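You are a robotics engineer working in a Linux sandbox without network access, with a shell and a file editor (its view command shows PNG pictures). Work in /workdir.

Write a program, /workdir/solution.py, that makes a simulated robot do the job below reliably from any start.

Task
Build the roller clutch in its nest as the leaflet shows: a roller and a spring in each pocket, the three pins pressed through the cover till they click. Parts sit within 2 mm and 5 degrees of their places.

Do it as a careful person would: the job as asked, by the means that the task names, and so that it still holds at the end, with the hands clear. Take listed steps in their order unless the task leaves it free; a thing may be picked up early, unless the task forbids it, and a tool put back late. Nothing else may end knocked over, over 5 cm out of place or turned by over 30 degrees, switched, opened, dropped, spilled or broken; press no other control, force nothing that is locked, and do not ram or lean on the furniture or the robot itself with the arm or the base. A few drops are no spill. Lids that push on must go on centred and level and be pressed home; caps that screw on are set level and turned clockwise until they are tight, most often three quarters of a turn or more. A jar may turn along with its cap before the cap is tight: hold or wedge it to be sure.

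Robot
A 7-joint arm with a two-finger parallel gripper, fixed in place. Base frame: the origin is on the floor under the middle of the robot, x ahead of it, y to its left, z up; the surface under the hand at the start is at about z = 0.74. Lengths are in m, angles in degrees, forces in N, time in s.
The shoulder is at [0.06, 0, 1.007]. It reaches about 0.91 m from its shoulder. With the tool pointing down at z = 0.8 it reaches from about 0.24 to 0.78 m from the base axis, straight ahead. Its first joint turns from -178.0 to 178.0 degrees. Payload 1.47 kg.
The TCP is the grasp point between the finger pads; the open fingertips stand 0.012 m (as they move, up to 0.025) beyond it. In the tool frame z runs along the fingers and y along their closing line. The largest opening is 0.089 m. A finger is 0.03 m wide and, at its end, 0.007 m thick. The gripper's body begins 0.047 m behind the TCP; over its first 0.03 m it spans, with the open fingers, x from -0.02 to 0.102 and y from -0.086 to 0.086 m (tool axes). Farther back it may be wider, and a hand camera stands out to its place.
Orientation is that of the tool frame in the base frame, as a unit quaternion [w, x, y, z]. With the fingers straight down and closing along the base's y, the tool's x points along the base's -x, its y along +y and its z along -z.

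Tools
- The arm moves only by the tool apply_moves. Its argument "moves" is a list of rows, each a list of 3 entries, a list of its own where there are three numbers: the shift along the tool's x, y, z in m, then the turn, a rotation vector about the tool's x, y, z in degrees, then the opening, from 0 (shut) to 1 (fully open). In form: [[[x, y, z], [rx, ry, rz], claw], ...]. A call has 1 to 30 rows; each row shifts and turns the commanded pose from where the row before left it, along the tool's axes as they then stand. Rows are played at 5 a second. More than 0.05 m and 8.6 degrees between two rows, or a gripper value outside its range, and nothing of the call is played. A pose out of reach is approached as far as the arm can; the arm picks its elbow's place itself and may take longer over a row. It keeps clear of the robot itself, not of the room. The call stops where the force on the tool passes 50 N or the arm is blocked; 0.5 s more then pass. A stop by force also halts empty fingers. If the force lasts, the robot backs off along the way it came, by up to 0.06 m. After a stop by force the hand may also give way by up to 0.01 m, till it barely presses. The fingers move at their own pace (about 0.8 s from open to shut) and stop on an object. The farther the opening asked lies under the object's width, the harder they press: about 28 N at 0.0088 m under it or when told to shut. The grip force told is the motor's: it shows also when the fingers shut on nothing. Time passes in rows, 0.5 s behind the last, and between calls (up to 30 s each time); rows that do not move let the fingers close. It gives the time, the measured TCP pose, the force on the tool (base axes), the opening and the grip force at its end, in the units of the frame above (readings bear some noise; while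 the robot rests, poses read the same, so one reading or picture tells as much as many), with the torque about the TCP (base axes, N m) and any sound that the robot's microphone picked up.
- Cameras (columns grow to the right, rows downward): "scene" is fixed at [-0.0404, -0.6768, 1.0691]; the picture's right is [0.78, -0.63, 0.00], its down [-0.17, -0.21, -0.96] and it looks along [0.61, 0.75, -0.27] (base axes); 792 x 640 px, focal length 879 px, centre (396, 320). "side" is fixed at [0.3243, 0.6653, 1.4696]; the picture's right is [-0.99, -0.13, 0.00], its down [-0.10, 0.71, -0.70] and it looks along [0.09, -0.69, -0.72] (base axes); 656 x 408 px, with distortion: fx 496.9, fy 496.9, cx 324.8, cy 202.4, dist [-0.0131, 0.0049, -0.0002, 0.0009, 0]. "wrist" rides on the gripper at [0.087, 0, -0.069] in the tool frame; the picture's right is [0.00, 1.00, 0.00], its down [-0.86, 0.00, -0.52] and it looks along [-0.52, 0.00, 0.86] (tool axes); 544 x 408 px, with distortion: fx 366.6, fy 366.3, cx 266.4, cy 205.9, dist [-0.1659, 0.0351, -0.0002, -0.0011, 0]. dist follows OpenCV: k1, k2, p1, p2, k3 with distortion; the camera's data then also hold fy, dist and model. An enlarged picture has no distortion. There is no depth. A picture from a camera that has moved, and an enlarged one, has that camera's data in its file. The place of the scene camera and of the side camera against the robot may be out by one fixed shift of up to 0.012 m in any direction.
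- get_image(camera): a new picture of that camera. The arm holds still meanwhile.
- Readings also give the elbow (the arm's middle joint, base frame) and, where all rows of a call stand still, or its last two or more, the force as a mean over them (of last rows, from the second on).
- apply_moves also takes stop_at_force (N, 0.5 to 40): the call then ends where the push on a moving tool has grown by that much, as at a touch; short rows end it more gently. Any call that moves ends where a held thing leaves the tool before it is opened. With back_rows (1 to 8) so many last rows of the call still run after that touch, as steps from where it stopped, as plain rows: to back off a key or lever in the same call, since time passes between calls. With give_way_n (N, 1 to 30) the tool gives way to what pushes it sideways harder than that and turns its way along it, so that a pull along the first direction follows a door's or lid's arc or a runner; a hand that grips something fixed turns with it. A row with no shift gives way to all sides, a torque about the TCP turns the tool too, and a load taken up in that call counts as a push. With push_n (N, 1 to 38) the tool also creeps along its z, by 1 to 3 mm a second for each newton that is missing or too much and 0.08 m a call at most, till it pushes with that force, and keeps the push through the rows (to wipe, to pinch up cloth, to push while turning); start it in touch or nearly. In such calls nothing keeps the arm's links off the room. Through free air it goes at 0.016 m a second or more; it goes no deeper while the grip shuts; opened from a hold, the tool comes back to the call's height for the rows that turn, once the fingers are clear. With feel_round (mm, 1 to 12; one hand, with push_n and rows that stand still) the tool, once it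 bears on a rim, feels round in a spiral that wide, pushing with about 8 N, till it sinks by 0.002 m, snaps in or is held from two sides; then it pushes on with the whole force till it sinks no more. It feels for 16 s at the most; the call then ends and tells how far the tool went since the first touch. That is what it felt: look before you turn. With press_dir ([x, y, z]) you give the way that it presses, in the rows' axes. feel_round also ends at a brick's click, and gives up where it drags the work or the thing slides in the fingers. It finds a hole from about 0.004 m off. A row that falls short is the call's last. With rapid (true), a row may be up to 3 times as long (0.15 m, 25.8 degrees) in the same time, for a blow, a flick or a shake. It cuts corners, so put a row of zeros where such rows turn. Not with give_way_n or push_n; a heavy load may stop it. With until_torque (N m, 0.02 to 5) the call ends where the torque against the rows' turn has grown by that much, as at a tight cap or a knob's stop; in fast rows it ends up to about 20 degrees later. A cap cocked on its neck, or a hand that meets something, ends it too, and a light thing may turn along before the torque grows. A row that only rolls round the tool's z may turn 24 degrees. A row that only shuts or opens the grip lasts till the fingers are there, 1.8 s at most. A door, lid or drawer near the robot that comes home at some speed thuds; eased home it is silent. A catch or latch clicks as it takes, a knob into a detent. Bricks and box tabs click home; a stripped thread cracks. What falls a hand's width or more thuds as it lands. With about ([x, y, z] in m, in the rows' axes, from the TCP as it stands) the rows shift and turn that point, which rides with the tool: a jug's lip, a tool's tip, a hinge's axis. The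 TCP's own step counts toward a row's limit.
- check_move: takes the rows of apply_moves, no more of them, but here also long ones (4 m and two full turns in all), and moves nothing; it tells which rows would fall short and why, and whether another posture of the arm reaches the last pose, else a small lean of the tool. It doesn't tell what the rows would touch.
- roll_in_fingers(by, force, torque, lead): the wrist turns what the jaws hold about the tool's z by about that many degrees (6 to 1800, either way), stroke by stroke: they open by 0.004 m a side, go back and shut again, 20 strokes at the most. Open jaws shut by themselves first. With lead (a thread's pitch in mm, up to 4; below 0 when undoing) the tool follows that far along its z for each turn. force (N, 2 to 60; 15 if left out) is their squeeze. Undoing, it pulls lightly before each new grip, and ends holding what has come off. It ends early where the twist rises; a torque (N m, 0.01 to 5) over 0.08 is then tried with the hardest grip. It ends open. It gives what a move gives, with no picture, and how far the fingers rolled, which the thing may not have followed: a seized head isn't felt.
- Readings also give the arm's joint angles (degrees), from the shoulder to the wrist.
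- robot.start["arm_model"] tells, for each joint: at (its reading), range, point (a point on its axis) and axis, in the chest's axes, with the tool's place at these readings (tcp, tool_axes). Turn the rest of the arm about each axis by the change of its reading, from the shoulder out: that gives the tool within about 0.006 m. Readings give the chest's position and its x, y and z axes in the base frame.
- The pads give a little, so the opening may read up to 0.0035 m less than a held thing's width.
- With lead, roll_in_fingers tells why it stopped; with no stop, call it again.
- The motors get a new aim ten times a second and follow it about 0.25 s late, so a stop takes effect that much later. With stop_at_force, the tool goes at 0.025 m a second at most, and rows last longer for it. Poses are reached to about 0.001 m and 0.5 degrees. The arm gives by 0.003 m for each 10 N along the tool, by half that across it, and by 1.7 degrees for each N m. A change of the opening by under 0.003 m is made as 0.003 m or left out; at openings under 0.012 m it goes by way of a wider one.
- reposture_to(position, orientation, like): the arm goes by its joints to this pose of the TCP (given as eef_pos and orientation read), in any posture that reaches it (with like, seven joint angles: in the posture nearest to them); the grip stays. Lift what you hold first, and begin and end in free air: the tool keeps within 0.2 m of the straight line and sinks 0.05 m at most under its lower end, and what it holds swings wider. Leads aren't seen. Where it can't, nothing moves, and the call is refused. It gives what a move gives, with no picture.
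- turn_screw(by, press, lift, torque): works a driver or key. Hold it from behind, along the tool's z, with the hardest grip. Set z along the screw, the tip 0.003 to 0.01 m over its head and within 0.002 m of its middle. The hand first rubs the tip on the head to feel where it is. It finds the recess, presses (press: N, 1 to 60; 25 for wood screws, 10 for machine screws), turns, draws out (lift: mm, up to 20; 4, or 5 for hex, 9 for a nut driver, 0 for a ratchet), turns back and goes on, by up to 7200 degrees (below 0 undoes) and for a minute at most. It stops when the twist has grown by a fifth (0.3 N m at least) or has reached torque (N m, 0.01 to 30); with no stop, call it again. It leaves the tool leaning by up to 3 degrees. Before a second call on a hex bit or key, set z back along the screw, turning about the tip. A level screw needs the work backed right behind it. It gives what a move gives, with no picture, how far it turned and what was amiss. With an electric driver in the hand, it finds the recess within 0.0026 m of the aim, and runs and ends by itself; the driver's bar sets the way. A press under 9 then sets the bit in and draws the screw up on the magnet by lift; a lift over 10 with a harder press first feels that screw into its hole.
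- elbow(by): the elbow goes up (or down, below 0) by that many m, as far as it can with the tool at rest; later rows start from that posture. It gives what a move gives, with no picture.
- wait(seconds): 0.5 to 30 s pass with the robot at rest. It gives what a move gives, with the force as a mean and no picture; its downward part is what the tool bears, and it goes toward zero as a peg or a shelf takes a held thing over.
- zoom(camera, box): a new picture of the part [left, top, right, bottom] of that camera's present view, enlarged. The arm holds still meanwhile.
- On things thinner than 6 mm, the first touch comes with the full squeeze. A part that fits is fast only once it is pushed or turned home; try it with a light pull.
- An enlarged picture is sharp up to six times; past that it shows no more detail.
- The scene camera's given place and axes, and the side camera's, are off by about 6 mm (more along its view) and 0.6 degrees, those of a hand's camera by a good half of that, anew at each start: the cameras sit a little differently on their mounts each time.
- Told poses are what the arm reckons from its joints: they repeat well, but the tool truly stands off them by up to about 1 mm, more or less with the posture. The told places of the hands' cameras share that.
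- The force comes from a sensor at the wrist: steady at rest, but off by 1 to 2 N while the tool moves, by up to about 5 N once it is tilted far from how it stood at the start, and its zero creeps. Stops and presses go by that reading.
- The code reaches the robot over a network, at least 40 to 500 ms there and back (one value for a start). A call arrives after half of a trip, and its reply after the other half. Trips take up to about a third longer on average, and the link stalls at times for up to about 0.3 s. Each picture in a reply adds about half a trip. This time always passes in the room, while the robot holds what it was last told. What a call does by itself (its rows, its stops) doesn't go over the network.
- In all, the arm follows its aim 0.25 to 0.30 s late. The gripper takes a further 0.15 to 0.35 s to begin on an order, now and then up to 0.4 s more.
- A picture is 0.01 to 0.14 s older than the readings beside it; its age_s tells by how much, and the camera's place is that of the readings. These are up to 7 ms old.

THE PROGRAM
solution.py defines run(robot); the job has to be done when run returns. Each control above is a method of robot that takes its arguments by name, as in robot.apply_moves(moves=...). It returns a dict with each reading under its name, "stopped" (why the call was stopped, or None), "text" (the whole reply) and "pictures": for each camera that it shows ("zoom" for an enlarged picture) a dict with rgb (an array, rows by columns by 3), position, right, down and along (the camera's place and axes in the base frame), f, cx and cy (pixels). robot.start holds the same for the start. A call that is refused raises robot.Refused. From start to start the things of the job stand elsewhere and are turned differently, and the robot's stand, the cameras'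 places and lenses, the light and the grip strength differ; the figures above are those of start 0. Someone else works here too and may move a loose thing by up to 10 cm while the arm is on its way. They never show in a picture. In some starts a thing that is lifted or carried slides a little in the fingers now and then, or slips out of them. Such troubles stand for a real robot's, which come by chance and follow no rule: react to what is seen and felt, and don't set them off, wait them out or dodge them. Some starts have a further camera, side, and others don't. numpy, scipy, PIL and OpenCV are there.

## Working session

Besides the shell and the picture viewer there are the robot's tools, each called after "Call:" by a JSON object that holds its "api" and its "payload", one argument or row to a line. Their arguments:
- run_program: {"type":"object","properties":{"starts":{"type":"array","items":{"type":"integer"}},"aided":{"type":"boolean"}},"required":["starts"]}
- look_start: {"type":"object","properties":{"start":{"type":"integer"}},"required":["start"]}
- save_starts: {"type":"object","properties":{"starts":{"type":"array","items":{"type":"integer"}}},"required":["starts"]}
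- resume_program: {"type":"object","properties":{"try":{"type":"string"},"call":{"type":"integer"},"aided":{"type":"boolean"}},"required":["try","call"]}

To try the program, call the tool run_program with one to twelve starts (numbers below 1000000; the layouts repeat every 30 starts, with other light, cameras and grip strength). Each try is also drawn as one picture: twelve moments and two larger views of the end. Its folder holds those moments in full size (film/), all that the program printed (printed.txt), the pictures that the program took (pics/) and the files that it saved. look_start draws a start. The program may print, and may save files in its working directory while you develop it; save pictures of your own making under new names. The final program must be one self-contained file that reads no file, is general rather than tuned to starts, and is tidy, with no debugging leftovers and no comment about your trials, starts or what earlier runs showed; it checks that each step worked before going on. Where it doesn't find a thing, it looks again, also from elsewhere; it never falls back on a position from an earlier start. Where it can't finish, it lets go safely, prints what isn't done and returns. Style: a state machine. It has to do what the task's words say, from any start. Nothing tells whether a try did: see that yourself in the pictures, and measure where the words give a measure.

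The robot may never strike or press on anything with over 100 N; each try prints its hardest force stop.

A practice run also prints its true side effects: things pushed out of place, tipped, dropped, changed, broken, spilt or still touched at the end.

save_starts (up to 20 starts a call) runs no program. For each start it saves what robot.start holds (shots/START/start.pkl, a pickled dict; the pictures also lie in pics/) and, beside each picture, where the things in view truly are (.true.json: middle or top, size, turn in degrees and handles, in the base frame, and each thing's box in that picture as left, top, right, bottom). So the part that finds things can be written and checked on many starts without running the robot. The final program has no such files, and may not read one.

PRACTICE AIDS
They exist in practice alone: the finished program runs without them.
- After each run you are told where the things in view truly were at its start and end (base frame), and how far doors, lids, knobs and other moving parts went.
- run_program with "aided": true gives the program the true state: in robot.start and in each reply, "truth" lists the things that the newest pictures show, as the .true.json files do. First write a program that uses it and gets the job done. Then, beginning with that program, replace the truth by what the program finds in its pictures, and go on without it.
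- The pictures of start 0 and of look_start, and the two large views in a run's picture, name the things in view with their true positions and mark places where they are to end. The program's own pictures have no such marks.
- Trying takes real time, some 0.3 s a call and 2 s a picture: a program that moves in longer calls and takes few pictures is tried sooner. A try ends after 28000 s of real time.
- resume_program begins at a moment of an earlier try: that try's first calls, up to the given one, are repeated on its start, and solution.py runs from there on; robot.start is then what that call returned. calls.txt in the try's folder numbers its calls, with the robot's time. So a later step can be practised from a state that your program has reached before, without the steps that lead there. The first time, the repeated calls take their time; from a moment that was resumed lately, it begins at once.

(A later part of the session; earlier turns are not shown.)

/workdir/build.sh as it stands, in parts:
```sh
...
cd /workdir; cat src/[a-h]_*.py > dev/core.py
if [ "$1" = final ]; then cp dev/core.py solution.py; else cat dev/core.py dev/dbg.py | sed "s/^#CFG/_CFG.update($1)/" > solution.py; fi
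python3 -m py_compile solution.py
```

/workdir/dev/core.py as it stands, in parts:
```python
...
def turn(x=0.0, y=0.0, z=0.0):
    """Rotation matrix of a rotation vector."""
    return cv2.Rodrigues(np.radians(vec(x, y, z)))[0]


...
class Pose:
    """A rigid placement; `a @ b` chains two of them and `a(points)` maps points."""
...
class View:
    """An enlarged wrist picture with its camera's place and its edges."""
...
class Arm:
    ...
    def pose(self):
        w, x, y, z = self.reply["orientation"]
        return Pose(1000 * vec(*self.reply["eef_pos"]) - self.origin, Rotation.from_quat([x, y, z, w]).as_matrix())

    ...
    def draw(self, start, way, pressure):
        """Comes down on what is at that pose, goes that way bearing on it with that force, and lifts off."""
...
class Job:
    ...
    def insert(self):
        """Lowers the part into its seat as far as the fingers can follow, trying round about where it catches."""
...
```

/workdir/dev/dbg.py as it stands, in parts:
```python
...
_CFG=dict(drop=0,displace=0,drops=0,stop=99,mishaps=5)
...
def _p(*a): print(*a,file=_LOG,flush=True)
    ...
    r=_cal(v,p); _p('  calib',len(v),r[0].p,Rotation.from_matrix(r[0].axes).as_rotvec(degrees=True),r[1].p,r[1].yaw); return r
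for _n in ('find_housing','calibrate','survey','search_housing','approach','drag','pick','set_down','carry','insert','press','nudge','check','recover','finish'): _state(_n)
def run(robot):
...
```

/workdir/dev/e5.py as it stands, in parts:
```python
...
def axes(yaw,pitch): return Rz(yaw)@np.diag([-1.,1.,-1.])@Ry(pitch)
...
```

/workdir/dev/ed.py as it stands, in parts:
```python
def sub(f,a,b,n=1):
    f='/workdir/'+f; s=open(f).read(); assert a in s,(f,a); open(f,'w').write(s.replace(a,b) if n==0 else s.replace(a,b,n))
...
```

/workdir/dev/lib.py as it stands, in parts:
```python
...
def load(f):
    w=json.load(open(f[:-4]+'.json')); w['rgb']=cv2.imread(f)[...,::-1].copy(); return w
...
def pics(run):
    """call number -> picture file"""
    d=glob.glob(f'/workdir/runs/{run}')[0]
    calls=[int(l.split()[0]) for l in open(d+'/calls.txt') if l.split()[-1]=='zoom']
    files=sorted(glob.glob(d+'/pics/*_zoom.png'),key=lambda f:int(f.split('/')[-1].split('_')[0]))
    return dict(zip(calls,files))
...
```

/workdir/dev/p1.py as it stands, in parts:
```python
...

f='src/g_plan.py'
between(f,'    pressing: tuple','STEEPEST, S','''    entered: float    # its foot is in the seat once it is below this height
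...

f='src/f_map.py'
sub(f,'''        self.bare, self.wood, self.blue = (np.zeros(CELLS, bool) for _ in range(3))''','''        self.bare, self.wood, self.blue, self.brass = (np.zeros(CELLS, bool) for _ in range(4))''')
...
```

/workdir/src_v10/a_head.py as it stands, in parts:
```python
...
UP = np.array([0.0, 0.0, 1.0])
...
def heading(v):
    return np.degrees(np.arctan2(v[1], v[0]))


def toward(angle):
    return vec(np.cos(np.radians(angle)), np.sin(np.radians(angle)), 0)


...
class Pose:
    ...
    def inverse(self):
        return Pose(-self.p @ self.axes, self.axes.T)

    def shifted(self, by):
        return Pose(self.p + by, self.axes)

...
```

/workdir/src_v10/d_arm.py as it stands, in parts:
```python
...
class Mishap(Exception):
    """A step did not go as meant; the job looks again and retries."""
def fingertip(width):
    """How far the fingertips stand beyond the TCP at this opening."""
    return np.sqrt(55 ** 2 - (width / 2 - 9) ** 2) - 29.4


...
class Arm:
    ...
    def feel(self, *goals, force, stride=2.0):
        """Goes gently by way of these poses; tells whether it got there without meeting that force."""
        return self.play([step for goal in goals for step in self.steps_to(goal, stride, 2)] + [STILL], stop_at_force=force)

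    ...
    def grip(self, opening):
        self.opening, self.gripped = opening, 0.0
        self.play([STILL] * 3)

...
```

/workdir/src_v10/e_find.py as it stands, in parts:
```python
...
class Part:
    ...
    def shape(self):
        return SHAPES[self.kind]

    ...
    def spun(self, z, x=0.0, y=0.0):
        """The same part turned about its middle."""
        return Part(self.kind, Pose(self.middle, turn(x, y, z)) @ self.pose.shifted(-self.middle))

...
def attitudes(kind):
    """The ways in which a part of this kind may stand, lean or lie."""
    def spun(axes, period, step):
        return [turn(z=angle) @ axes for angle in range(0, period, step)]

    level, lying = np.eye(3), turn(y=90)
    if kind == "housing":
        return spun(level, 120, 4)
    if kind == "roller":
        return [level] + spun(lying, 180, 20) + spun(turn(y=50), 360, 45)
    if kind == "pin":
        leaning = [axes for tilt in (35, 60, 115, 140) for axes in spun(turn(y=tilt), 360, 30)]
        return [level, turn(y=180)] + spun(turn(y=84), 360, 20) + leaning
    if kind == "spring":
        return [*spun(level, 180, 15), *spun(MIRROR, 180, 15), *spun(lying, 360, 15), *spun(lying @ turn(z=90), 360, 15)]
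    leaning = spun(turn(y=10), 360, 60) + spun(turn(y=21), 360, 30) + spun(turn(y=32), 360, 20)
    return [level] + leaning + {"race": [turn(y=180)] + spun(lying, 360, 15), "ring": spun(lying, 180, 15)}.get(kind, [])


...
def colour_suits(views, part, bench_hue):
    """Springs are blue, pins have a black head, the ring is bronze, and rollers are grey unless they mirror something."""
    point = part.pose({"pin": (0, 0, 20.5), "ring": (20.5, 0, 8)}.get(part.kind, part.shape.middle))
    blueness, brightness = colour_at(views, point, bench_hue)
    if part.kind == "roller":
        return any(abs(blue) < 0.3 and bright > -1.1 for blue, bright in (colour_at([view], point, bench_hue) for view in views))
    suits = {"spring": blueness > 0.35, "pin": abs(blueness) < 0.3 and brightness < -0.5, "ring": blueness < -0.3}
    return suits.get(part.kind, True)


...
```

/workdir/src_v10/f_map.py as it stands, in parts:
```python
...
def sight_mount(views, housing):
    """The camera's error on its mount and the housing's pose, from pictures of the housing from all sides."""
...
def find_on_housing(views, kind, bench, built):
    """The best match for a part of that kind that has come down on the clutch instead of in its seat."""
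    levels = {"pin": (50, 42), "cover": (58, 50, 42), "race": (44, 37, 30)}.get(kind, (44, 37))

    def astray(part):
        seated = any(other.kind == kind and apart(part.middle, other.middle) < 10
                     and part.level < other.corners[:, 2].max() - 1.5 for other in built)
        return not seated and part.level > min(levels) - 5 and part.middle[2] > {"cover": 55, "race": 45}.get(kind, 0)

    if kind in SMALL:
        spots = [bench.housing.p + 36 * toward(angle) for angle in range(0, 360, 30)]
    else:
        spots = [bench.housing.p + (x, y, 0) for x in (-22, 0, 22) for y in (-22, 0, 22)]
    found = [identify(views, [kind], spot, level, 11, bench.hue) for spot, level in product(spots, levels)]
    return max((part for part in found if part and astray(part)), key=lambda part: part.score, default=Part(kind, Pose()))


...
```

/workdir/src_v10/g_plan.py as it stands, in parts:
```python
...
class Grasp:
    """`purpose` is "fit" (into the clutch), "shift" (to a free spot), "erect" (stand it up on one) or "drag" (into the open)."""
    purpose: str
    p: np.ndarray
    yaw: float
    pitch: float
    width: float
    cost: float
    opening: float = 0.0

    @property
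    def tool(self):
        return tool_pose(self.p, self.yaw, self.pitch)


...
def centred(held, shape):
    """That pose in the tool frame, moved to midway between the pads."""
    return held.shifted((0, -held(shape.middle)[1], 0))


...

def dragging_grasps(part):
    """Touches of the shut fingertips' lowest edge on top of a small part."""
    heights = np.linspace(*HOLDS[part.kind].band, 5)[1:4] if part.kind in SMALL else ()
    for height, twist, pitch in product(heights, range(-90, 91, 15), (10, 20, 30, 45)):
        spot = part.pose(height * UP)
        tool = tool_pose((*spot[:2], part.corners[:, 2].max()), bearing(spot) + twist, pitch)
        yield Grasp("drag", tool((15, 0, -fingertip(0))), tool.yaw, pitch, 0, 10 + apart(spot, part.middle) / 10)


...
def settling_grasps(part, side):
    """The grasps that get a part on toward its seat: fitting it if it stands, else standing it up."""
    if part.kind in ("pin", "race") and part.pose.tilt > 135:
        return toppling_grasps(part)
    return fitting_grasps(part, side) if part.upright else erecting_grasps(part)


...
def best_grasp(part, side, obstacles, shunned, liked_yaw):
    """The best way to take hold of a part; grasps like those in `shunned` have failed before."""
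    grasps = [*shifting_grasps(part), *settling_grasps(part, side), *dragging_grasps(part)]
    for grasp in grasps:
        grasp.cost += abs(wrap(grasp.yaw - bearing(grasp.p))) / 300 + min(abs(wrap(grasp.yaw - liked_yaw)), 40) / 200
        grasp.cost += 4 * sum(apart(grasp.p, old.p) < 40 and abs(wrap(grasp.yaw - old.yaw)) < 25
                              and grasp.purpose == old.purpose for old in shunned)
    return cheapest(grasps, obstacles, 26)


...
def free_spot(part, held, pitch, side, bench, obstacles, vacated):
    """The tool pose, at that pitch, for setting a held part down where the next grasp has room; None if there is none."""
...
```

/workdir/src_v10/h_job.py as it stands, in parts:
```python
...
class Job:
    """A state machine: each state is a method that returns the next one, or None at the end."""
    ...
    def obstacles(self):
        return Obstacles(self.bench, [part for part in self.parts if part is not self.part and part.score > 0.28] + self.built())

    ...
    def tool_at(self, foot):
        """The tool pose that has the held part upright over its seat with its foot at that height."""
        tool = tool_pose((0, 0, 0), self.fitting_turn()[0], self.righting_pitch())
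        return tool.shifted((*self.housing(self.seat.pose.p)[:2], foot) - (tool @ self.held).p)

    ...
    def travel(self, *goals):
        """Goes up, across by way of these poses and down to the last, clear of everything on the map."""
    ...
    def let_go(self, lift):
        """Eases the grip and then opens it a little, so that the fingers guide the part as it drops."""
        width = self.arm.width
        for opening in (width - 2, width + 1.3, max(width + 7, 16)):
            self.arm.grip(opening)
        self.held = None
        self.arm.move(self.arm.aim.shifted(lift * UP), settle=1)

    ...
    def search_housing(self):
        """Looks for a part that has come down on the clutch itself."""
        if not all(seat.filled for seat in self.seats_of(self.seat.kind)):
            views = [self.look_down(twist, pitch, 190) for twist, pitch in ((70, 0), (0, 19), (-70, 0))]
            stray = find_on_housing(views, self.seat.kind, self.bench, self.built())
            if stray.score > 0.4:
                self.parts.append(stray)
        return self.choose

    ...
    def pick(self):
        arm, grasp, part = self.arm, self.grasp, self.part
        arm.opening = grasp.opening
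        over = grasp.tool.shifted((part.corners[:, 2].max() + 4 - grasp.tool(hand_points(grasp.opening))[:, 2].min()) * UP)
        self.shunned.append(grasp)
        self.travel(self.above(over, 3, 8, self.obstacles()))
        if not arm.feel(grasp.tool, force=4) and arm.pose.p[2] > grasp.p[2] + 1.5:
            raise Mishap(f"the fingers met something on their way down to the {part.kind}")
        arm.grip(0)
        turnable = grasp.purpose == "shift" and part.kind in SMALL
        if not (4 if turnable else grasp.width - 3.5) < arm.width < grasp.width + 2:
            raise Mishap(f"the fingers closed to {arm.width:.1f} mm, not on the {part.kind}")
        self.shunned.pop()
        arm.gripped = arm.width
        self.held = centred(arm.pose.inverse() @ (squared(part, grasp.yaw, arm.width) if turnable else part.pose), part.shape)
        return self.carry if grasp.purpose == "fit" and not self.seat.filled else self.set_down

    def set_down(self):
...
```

View /workdir/pics/a.png

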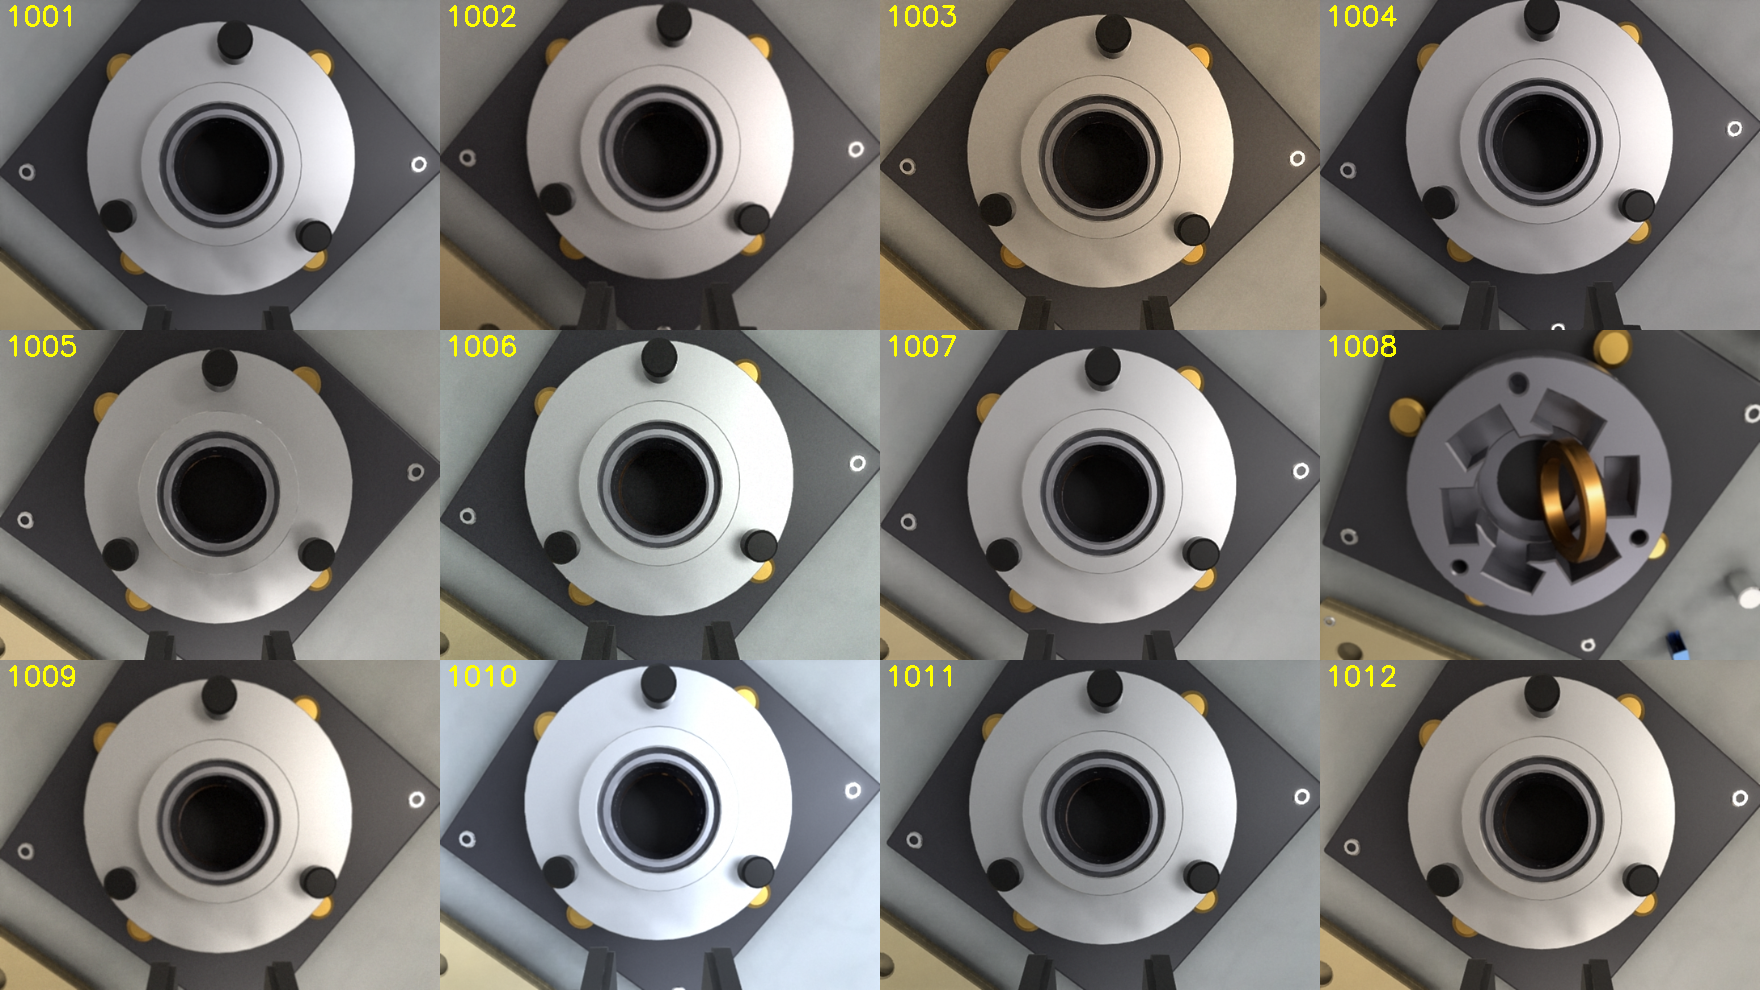

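View /workdir/pics/b.png

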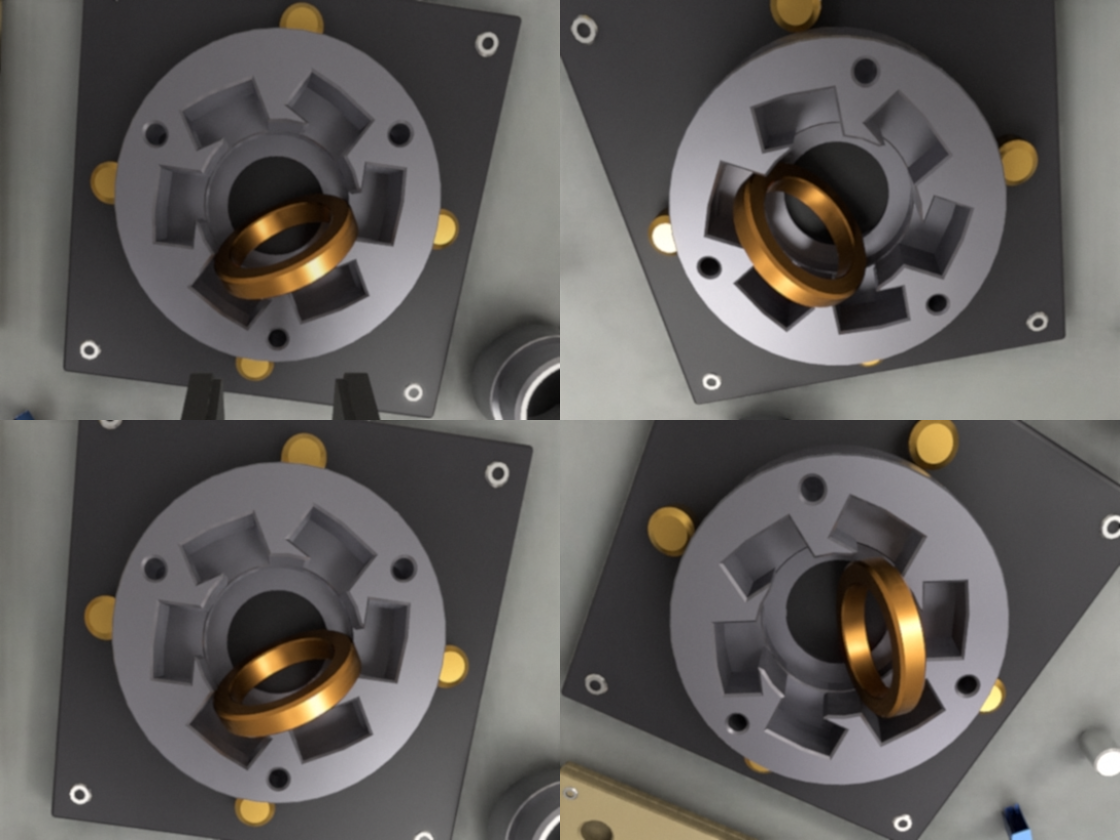

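```bash
cd /workdir && python3 - <<'EOF'
import sys; sys.path.insert(0,'dev')
from ed import *
sub('src/e_find.py','''    return [level] + leaning + {"race": [turn(y=180)] + spun(lying, 360, 15), "ring": spun(lying, 180, 15)}.get(kind, [])
''','''    steep = spun(turn(y=50), 360, 20) + spun(turn(y=70), 360, 20) + spun(lying, 180, 15)
    return [level] + leaning + {"race": [turn(y=180)] + spun(lying, 360, 15), "ring": steep}.get(kind, [])
''')
sub('src/e_find.py','"ring": (20.5, 0, 8)}','"ring": (-20.5, 0, 8)}')
sub('src/f_map.py','"race": (44, 37, 30)}','"race": (44, 37, 30), "ring": (44, 37, 29, 21, 13)}')
EOF
./build.sh "mishaps=8" && cat > dev/t10.py <<'EOF'
import sys; sys.path.insert(0,'/workdir/dev')
from lib import *
import core,time
from core import *
P=pics('034_start1008')
vs=[core.View(load(P[k]),Pose()) for k in sorted(P) if 4<k<22][:7]
print([k for k in sorted(P) if k<25])
err,H=sight_mount(vs,Pose((568,70,0),turn(z=90))); print(err.p,H.p,H.yaw); H.p[2]=0
views=[core.View(load(P[k]),err) for k in (145,147,149)]
class B: housing=H; hue=np.median(np.float32([core.View(load(P[k]),err).hue[::8, ::8] for k in (85,86,88,89,91,92)]).reshape(-1, 2), axis=0)
t=time.time(); p=find_on_housing(views,'ring',B,[]); print(time.time()-t,p.middle,p.pose.tilt,p.level,p.score)
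cv2.imwrite('pics/a.png',np.hstack([draw(v,p.shape,p.pose) for v in views]))
EOF
python3 dev/t10.py
```

```text
[2, 3, 4, 6, 8, 10, 12, 14, 16, 18, 24]
[-2.25  0.97  0.01] [568.27  69.65  -0.03] 89.90099587708175
18.164994955062866 [556.75  66.04  36.77] 68.11574984430352 13.012442726088448 0.4776796200063749
```

View /workdir/pics/a.png

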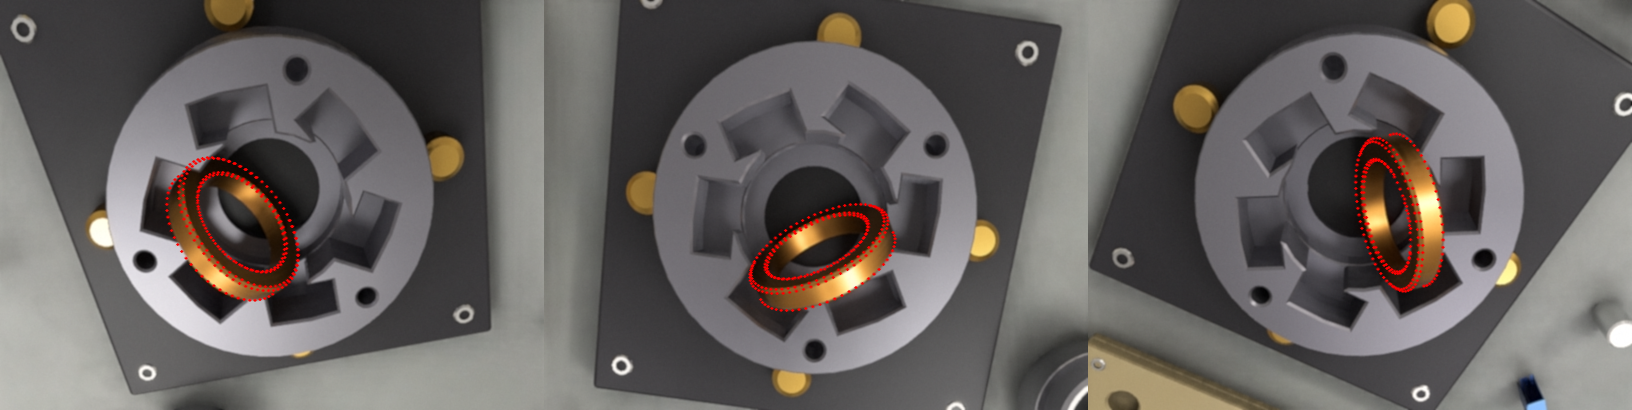

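```bash
cd /workdir && python3 - <<'EOF'
import sys; sys.path.insert(0,'dev')
from ed import *
sub('src/g_plan.py','''    """`purpose` is "fit" (into the clutch), "shift" (to a free spot), "erect" (stand it up on one) or "drag" (into the open)."""
''','''    """A tool pose for taking hold of a part.

    `purpose` is "fit" (into the clutch), "shift" (to a free spot), "erect" (stand it up on one),
    "pinch" (lift it out of the bore) or "drag" (into the open).
    """
''')
sub('src/g_plan.py','''def dragging_grasps(part):''','''def pinching_grasps(part):
    """Grasps across the highest piece of the wall of a ring that leans."""
    if part.kind == "ring" and not part.upright:
        frame = Pose(part.middle, turn(z=heading(part.pose.axes[:, 2])))
        ahead, aside, up = frame.inverse()(part.corners).T
        for bite, side in product((10, 8, 6, 4), (-90, 90)):
            between = ahead[(up > up.max() - bite - 2) & (np.abs(aside) < 17.6)]
            width = float(np.ptp(between))
            p = frame((between.min() + width / 2, 0, up.max() - bite + fingertip(width)))
            yield Grasp("pinch", p, frame.yaw + side, 0.0, width, 5 - 0.3 * bite)


def dragging_grasps(part):''')
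sub('src/g_plan.py',"*settling_grasps(part, side), *dragging_grasps(part)]","*settling_grasps(part, side), *pinching_grasps(part), *dragging_grasps(part)]")
sub('src/h_job.py',"if not (4 if turnable else grasp.width - 3.5) < arm.width","if not (4 if turnable or grasp.purpose == \"pinch\" else grasp.width - 3.5) < arm.width")
sub('src/h_job.py','''        return self.carry if grasp.purpose == "fit" and not self.seat.filled else self.set_down
''','''        if grasp.purpose == "pinch":
            return self.fish_out
        return self.carry if grasp.purpose == "fit" and not self.seat.filled else self.set_down

    def fish_out(self):
        """Lifts the pinched ring, which comes to hang between the pads, stands it on a free spot and tips it over."""
        arm, part = self.arm, self.part
        arm.gripped = part.shape.height
        self.held = centred(Pose((0, 0, fingertip(arm.gripped) + part.shape.radius - 6), turn(x=90)), part.shape)
        goal = free_spot(part, self.held, 0, 0, self.bench, self.obstacles(), self.vacated) or self.grasp.tool
        self.travel(goal.shifted(8 * UP))
        arm.feel(goal.shifted(-30 * UP), force=2)
        self.let_go(2)
        aside = arm.aim @ Pose((0, 28, -6))
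        arm.feel(aside, force=6, stride=4)
        part.pose = Pose(aside.p * (1, 1, 0))
        return self.choose
''')
sub('src/h_job.py',"if stray.score > 0.4:","if stray.score > (0.33 if stray.kind == \"ring\" else 0.4):")
sub('dev/dbg.py',"'pick','set_down'","'pick','fish_out','set_down'")
sub('dev/dbg.py',"for _n in ('find_housing'","""_carry=Job.carry
def _toss(s):
    k='toss'+s.seat.kind
    if _L.setdefault(k,0)<_CFG.get('toss',{}).get(s.seat.kind,0):
        _L[k]+=1; lo,hi=_CFG.get('span',(8,36)); off=_RNG.uniform(lo,hi)*toward(_RNG.uniform(0,360))+_RNG.uniform(0,8)*UP
        s.travel(s.tool_at(s.seat.rim+14).shifted(off)); _p('  TOSS',off)
        s.arm.grip(s.arm.width+5); raise Mishap('tossed')
    return _carry(s)
Job.carry=_toss
for _n in ('find_housing'""")
EOF
./build.sh "mishaps=12,stop=1" && python3 dev/lint.py; cat build.sh
```

```text
undefined {'trouble'}
unused {'_', '__call__', '__matmul__'}
attrs? set()
long []
#!/bin/sh
# build.sh final | build.sh ["drop=0.02,drops=3"]
cd /workdir; cat src/[a-h]_*.py > dev/core.py
if [ "$1" = final ]; then cp dev/core.py solution.py; else cat dev/core.py dev/dbg.py | sed "s/^#CFG/_CFG.update($1)/" > solution.py; fi
python3 -m py_compile solution.py
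```

Call:
{"api": "resume_program", "payload": {
  "try": "034_start1008",
  "call": 150,
  "aided": true
}}

```text
start 1008: the program ran to its end; ended at 537 s after 179 calls; force stops 0; side effects: none; picture: runs/035_start1008/film.png
truly, at the start (base frame, m): clutch roller middle [0.687, 0.336, 0.749], turned -114.0 degrees; accordion spring middle [0.404, 0.388, 0.749], turned 116.0 degrees; clutch roller middle [0.365, 0.22, 0.749], turned -5.0 degrees; accordion spring middle [0.463, 0.162, 0.749], turned -140.0 degrees; clutch roller middle [0.452, 0.071, 0.749], turned -28.0 degrees; accordion spring middle [0.438, 0.252, 0.749], turned -120.0 degrees; clutch roller middle [0.389, 0.126, 0.749], turned 66.0 degrees; accordion spring middle [0.46, 0.116, 0.749], turned -39.0 degrees; clutch roller middle [0.718, 0.199, 0.749], turned 41.0 degrees; accordion spring middle [0.419, 0.321, 0.749], turned 60.0 degrees; clutch roller middle [0.674, -0.074, 0.749], turned 59.0 degrees; accordion spring middle [0.666, 0.216, 0.749], turned -158.0 degrees; bronze thrust ring middle [0.357, -0.051, 0.744], turned 110.0 degrees; inner race middle [0.512, -0.045, 0.757], turned 80.0 degrees; clutch cover middle [0.667, -0.168, 0.748], turned 150.0 degrees; locking pin middle [0.725, 0.016, 0.752], turned -172.0 degrees
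truly, at the end (base frame, m): clutch roller middle [0.687, 0.336, 0.749], turned -114.0 degrees; accordion spring middle [0.404, 0.388, 0.749], turned 116.0 degrees; clutch roller middle [0.365, 0.22, 0.749], turned -5.0 degrees; accordion spring middle [0.463, 0.162, 0.749], turned -140.0 degrees; clutch roller middle [0.452, 0.071, 0.749], turned -28.0 degrees; accordion spring middle [0.438, 0.252, 0.749], turned -120.0 degrees; clutch roller middle [0.389, 0.126, 0.749], turned 66.0 degrees; accordion spring middle [0.46, 0.116, 0.749], turned -39.0 degrees; clutch roller middle [0.718, 0.199, 0.749], turned 41.0 degrees; accordion spring middle [0.419, 0.321, 0.749], turned 60.0 degrees; clutch roller middle [0.674, -0.074, 0.749], turned 59.0 degrees; accordion spring middle [0.666, 0.216, 0.749], turned -158.0 degrees; bronze thrust ring middle [0.567, 0.069, 0.76], turned -132.0 degrees; inner race middle [0.512, -0.045, 0.757], turned 80.0 degrees; clutch cover middle [0.667, -0.168, 0.748], turned 150.0 degrees; locking pin middle [0.725, 0.016, 0.752], turned -172.0 degrees
Not done: race, roller, roller, roller, roller, roller, roller, spring, spring, spring, spring, spring, spring, cover, pin, pin, pin
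```

```bash
cd /workdir && sed -n '/^survey/,$p' runs/035_start1008/log.txt | grep -v "rapid': True} p.* w26" | cut -c1-200 | head -80
```

```text
survey #22 ring0
   #23 t264.9 apply_moves n4  p[567.5  70.6 239.1] e[-0.6  0.7 -0.9] w66.0 F[-0.1, 0.2, -0.2] J[-9, 8, 18, 105, -2, 66, 2] 
   #36 t278.7 elbow n0 {'by': 0.3} p[233.7 230.9 258.7] e[ 0.5  0.  -0.4] w26.0 F[-0.1, -0.3, 0.3] J[36, -46, 13, 150, 11, 67, -10] 
  parts cover [ 666.9 -168.5    8.1] y-52 t0 s0.65 | race [512.1 -45.6  17.6] y-0 t0 s0.56 | spring [419.9 320.8  10. ] y59 t0 s0.68 | spring [463.  161.7  10.3] y40 t0 s0.67 | spring [437.9 251.2  10
  MISSED ring [557.  66.  37.] r12 y126.0 t68
survey #72 ring0
search_housing #132 ring0
  stray ring [556.6  66.5  36.2] y38 t69 s0.36
  parts cover [ 666.6 -168.5    8.3] y-52 t0 s0.65 | race [512.2 -45.7  17.5] y0 t0 s0.59 | spring [665.8 215.7  10.1] y20 t0 s0.74 | spring [438.1 251.4  10.3] y59 t0 s0.74 | spring [419.8 320.6  10.
approach #138 ring0
  inspect ring [556.7  66.1  36.5] y35 t68 s0.65 foot 12.8 moved [ 0.1 -0.4  0.3] true[557.  66.  37.] y126.0 t68
  grasp pinch [550.94  62.31  74.64] tw-64 pitch0.0 c2.22 o22
pick #142 ring0
   #143 t468.5 apply_moves n3 {'rapid': True} p[550.9  62.9  88.9] e[-0.   0.6  0.2] w22.0 F[0.1, 0.1, 0.1] J[-19, 17, 28, 121, -12, 43, 72] 
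   #144 t471.3 apply_moves n9 {'stop_at_force': 4} p[551.1  62.2  75.2] e[ 0.1 -0.1  0.5] w22.0 F[0.2, 0.2, 0.0] J[-19, 19, 27, 121, -13, 41, 73] 
   #145 t473.4 apply_moves n3  p[554.   62.1  77.2] e[ 3.  -0.2  2.5] w8.8 F[3.3, 0.5, 1.3] J[-19, 19, 27, 121, -13, 41, 73] 
fish_out #145 ring0
   #146 t477.4 apply_moves n15 {'rapid': False} p[408.5 -12.3  75.8] e[ 0.5 -0.4  0.4] w7.9 F[0.2, 0.1, -0.6] J[-29, -7, 28, 152, 5, 33, -3] 
   #147 t479.8 apply_moves n21 {'stop_at_force': 2} p[408.1 -12.1  65. ] e[ 0.1 -0.1 27.6] w7.9 F[0.1, 0.0, 0.3] J[-29, -5, 28, 153, 4, 31, -2] stopped in row 8: the force on the tool changed by as mu
   #148 t481.3 apply_moves n3  p[408.1 -12.   65. ] e[0.  0.1 0. ] w7.9 F[0.1, 0.3, 0.0] J[-29, -5, 28, 153, 4, 31, -2] 
   #149 t483.3 apply_moves n3  p[408.2 -12.   65. ] e[0.1 0.1 0. ] w9.9 F[0.0, 0.3, 0.0] J[-29, -5, 28, 153, 4, 31, -2] 
   #150 t485.2 apply_moves n3  p[408.1 -12.   65. ] e[0.  0.1 0. ] w16.1 F[0.1, 0.2, 0.0] J[-29, -5, 28, 153, 4, 31, -2] 
   #151 t486.5 apply_moves n2 {'rapid': False} p[408.3 -12.   67. ] e[0.2 0.1 0. ] w16.1 F[0.0, 0.0, 0.0] J[-29, -5, 28, 153, 4, 32, -2] 
   #152 t489.2 apply_moves n9 {'stop_at_force': 6} p[407.2 -40.3  73.5] e[-0.  -0.3  0.3] w16.1 F[0.1, 0.1, -0.1] J[-31, -6, 25, 152, 4, 33, -7] 
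approach #152 ring0
  inspect None foot  moved  
  wider ring [420.8 -31.5   4.4] y-0 t0 s0.64 foot 0.4 moved [13.5  8.5  0.4] true[420. -32.   4.] y-148.0 t0
  inspect ring [420.6 -31.6   4.3] y0 t0 s0.71 foot 0.3 moved [-0.2 -0.1  0.3] true[420. -32.   4.] y-148.0 t0
  grasp fit [420.56 -31.56  26.02] tw-5 pitch0.0 c0.02 o58
pick #160 ring0
   #161 t502.6 apply_moves n5 {'rapid': True} p[420.3 -30.9  34.4] e[-0.3  0.6  0.5] w58.1 F[0.3, 0.3, 0.1] J[-31, 3, 26, 151, -2, 25, 6] 
   #162 t504.7 apply_moves n6 {'stop_at_force': 4} p[420.8 -31.7  26.3] e[ 0.3 -0.1  0.2] w58.1 F[0.2, 0.1, 0.3] J[-31, 5, 25, 151, -4, 23, 7] 
   #163 t506.8 apply_moves n3  p[420.9 -31.7  26.5] e[ 0.4 -0.1  0.4] w48.0 F[0.2, 0.3, 0.1] J[-31, 5, 25, 151, -4, 23, 7] 
carry #163 ring0
   #164 t510.1 apply_moves n12 {'rapid': False} p[568.8  69.5  83.5] e[ 0.2 -0.3  1. ] w48.0 F[0.1, 0.1, -0.7] J[-22, 22, 31, 117, -16, 44, 11] 
  held exp[-0.34  0.03 26.49] dfoot[-0.05  0.07  0.33] dmid[-0.05  0.07  0.33] rot[-0.    0.   -0.31] s0.70 true[-0.5 -0.5 -0.4] t0
insert #165 ring0
   #166 t512.1 apply_moves n3 {'rapid': False} p[568.4  70.2  73.1] e[-0.3  0.4  0.1] w48.0 F[0.1, -0.1, -0.3] J[-21, 23, 31, 117, -17, 42, 11] 
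   #167 t514.2 apply_moves n6 {'stop_at_force': 4} p[568.7  69.1  68.6] e[ 0.  -0.7  0.4] w48.0 F[0.0, 0.1, -0.3] J[-21, 24, 30, 117, -17, 42, 12] 
   #168 t515.7 apply_moves n3  p[568.5  69.   68.3] e[-0.2 -0.8  0.1] w48.0 F[0.1, 0.1, 0.0] J[-21, 24, 30, 117, -17, 42, 12] 
   #169 t517.8 apply_moves n3  p[568.6  69.1  68.3] e[-0.1 -0.7  0.1] w49.5 F[0.4, 0.1, 0.0] J[-21, 24, 30, 117, -17, 42, 12] 
   #170 t519.5 apply_moves n3  p[568.6  69.1  68.3] e[-0.1 -0.7  0.1] w54.8 F[0.3, 0.1, 0.1] J[-21, 24, 30, 117, -17, 42, 12] 
   #171 t520.9 apply_moves n2 {'rapid': False} p[568.7  69.1  78.6] e[ 0.  -0.7  0.5] w54.8 F[0.2, 0.2, 0.2] J[-22, 22, 31, 117, -16, 43, 11] 
  reached 42.1 offset [0. 0.] slant 0
press #171 ring0
   #172 t523.0 apply_moves n3  p[568.8  69.1  78.6] e[ 0.1 -0.4  0.3] w14.3 F[0.3, 0.1, -0.1] J[-22, 22, 31, 117, -16, 43, 11] 
   #173 t524.9 apply_moves n5 {'rapid': True} p[568.6  69.3  87.4] e[ 0.3 -0.4 -0.2] w14.3 F[0.3, 0.4, 0.1] J[-22, 21, 31, 117, -15, 44, 10] 
   #174 t528.7 apply_moves n15 {'stop_at_force': 4} p[568.2  69.7  53.4] e[-0.1 -0.1 -0.2] w14.3 F[0.1, 0.1, 0.1] J[-20, 25, 29, 118, -18, 40, 12] 
   #175 t531.3 apply_moves n9 {'stop_at_force': 4} p[568.5  69.8  49.4] e[0.2 0.  2.8] w14.3 F[0.1, 0.1, 0.4] J[-20, 26, 29, 118, -19, 39, 13] stopped in row 8: the force on the tool changed by as muc
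   #176 t532.8 apply_moves n3 {'rapid': False} p[567.5  70.   95.6] e[-0.8  0.3  0. ] w14.3 F[0.1, 0.1, -0.2] J[-21, 20, 31, 116, -14, 46, 10] 
  proud -0.2 clicks 0
check #176 ring0
  housing [567.43  69.66] yaw90.26 z0.4 s0.55
  seat ring0 1 d[-0.4  0.1  1.4] y0.0 s0.59 true[-0.7  0.4  0. ] y18 t0
approach #178 race1
finish #178 race1
   #179 t536.6 apply_moves n4  p[508.8  61.9 220.7] e[-0.3  0.3  0.7] w26.4 F[-0.3, -1.5, 0.3] J[-24, -17, 31, 139, 14, 36, -10] 
cpu 92 MB 367 done 1 clock 536.6
```

```bash
cd /workdir && python3 - <<'EOF'
import sys; sys.path.insert(0,'dev')
from ed import *
sub('src/h_job.py',"(0.33 if stray.kind == \"ring\" else 0.4)","(0.26 if stray.kind == \"ring\" else 0.4)")
EOF
./build.sh "mishaps=8,stop=2,toss=dict(ring=3,race=2),span=(6,32)"
```

```text
(no output)
```

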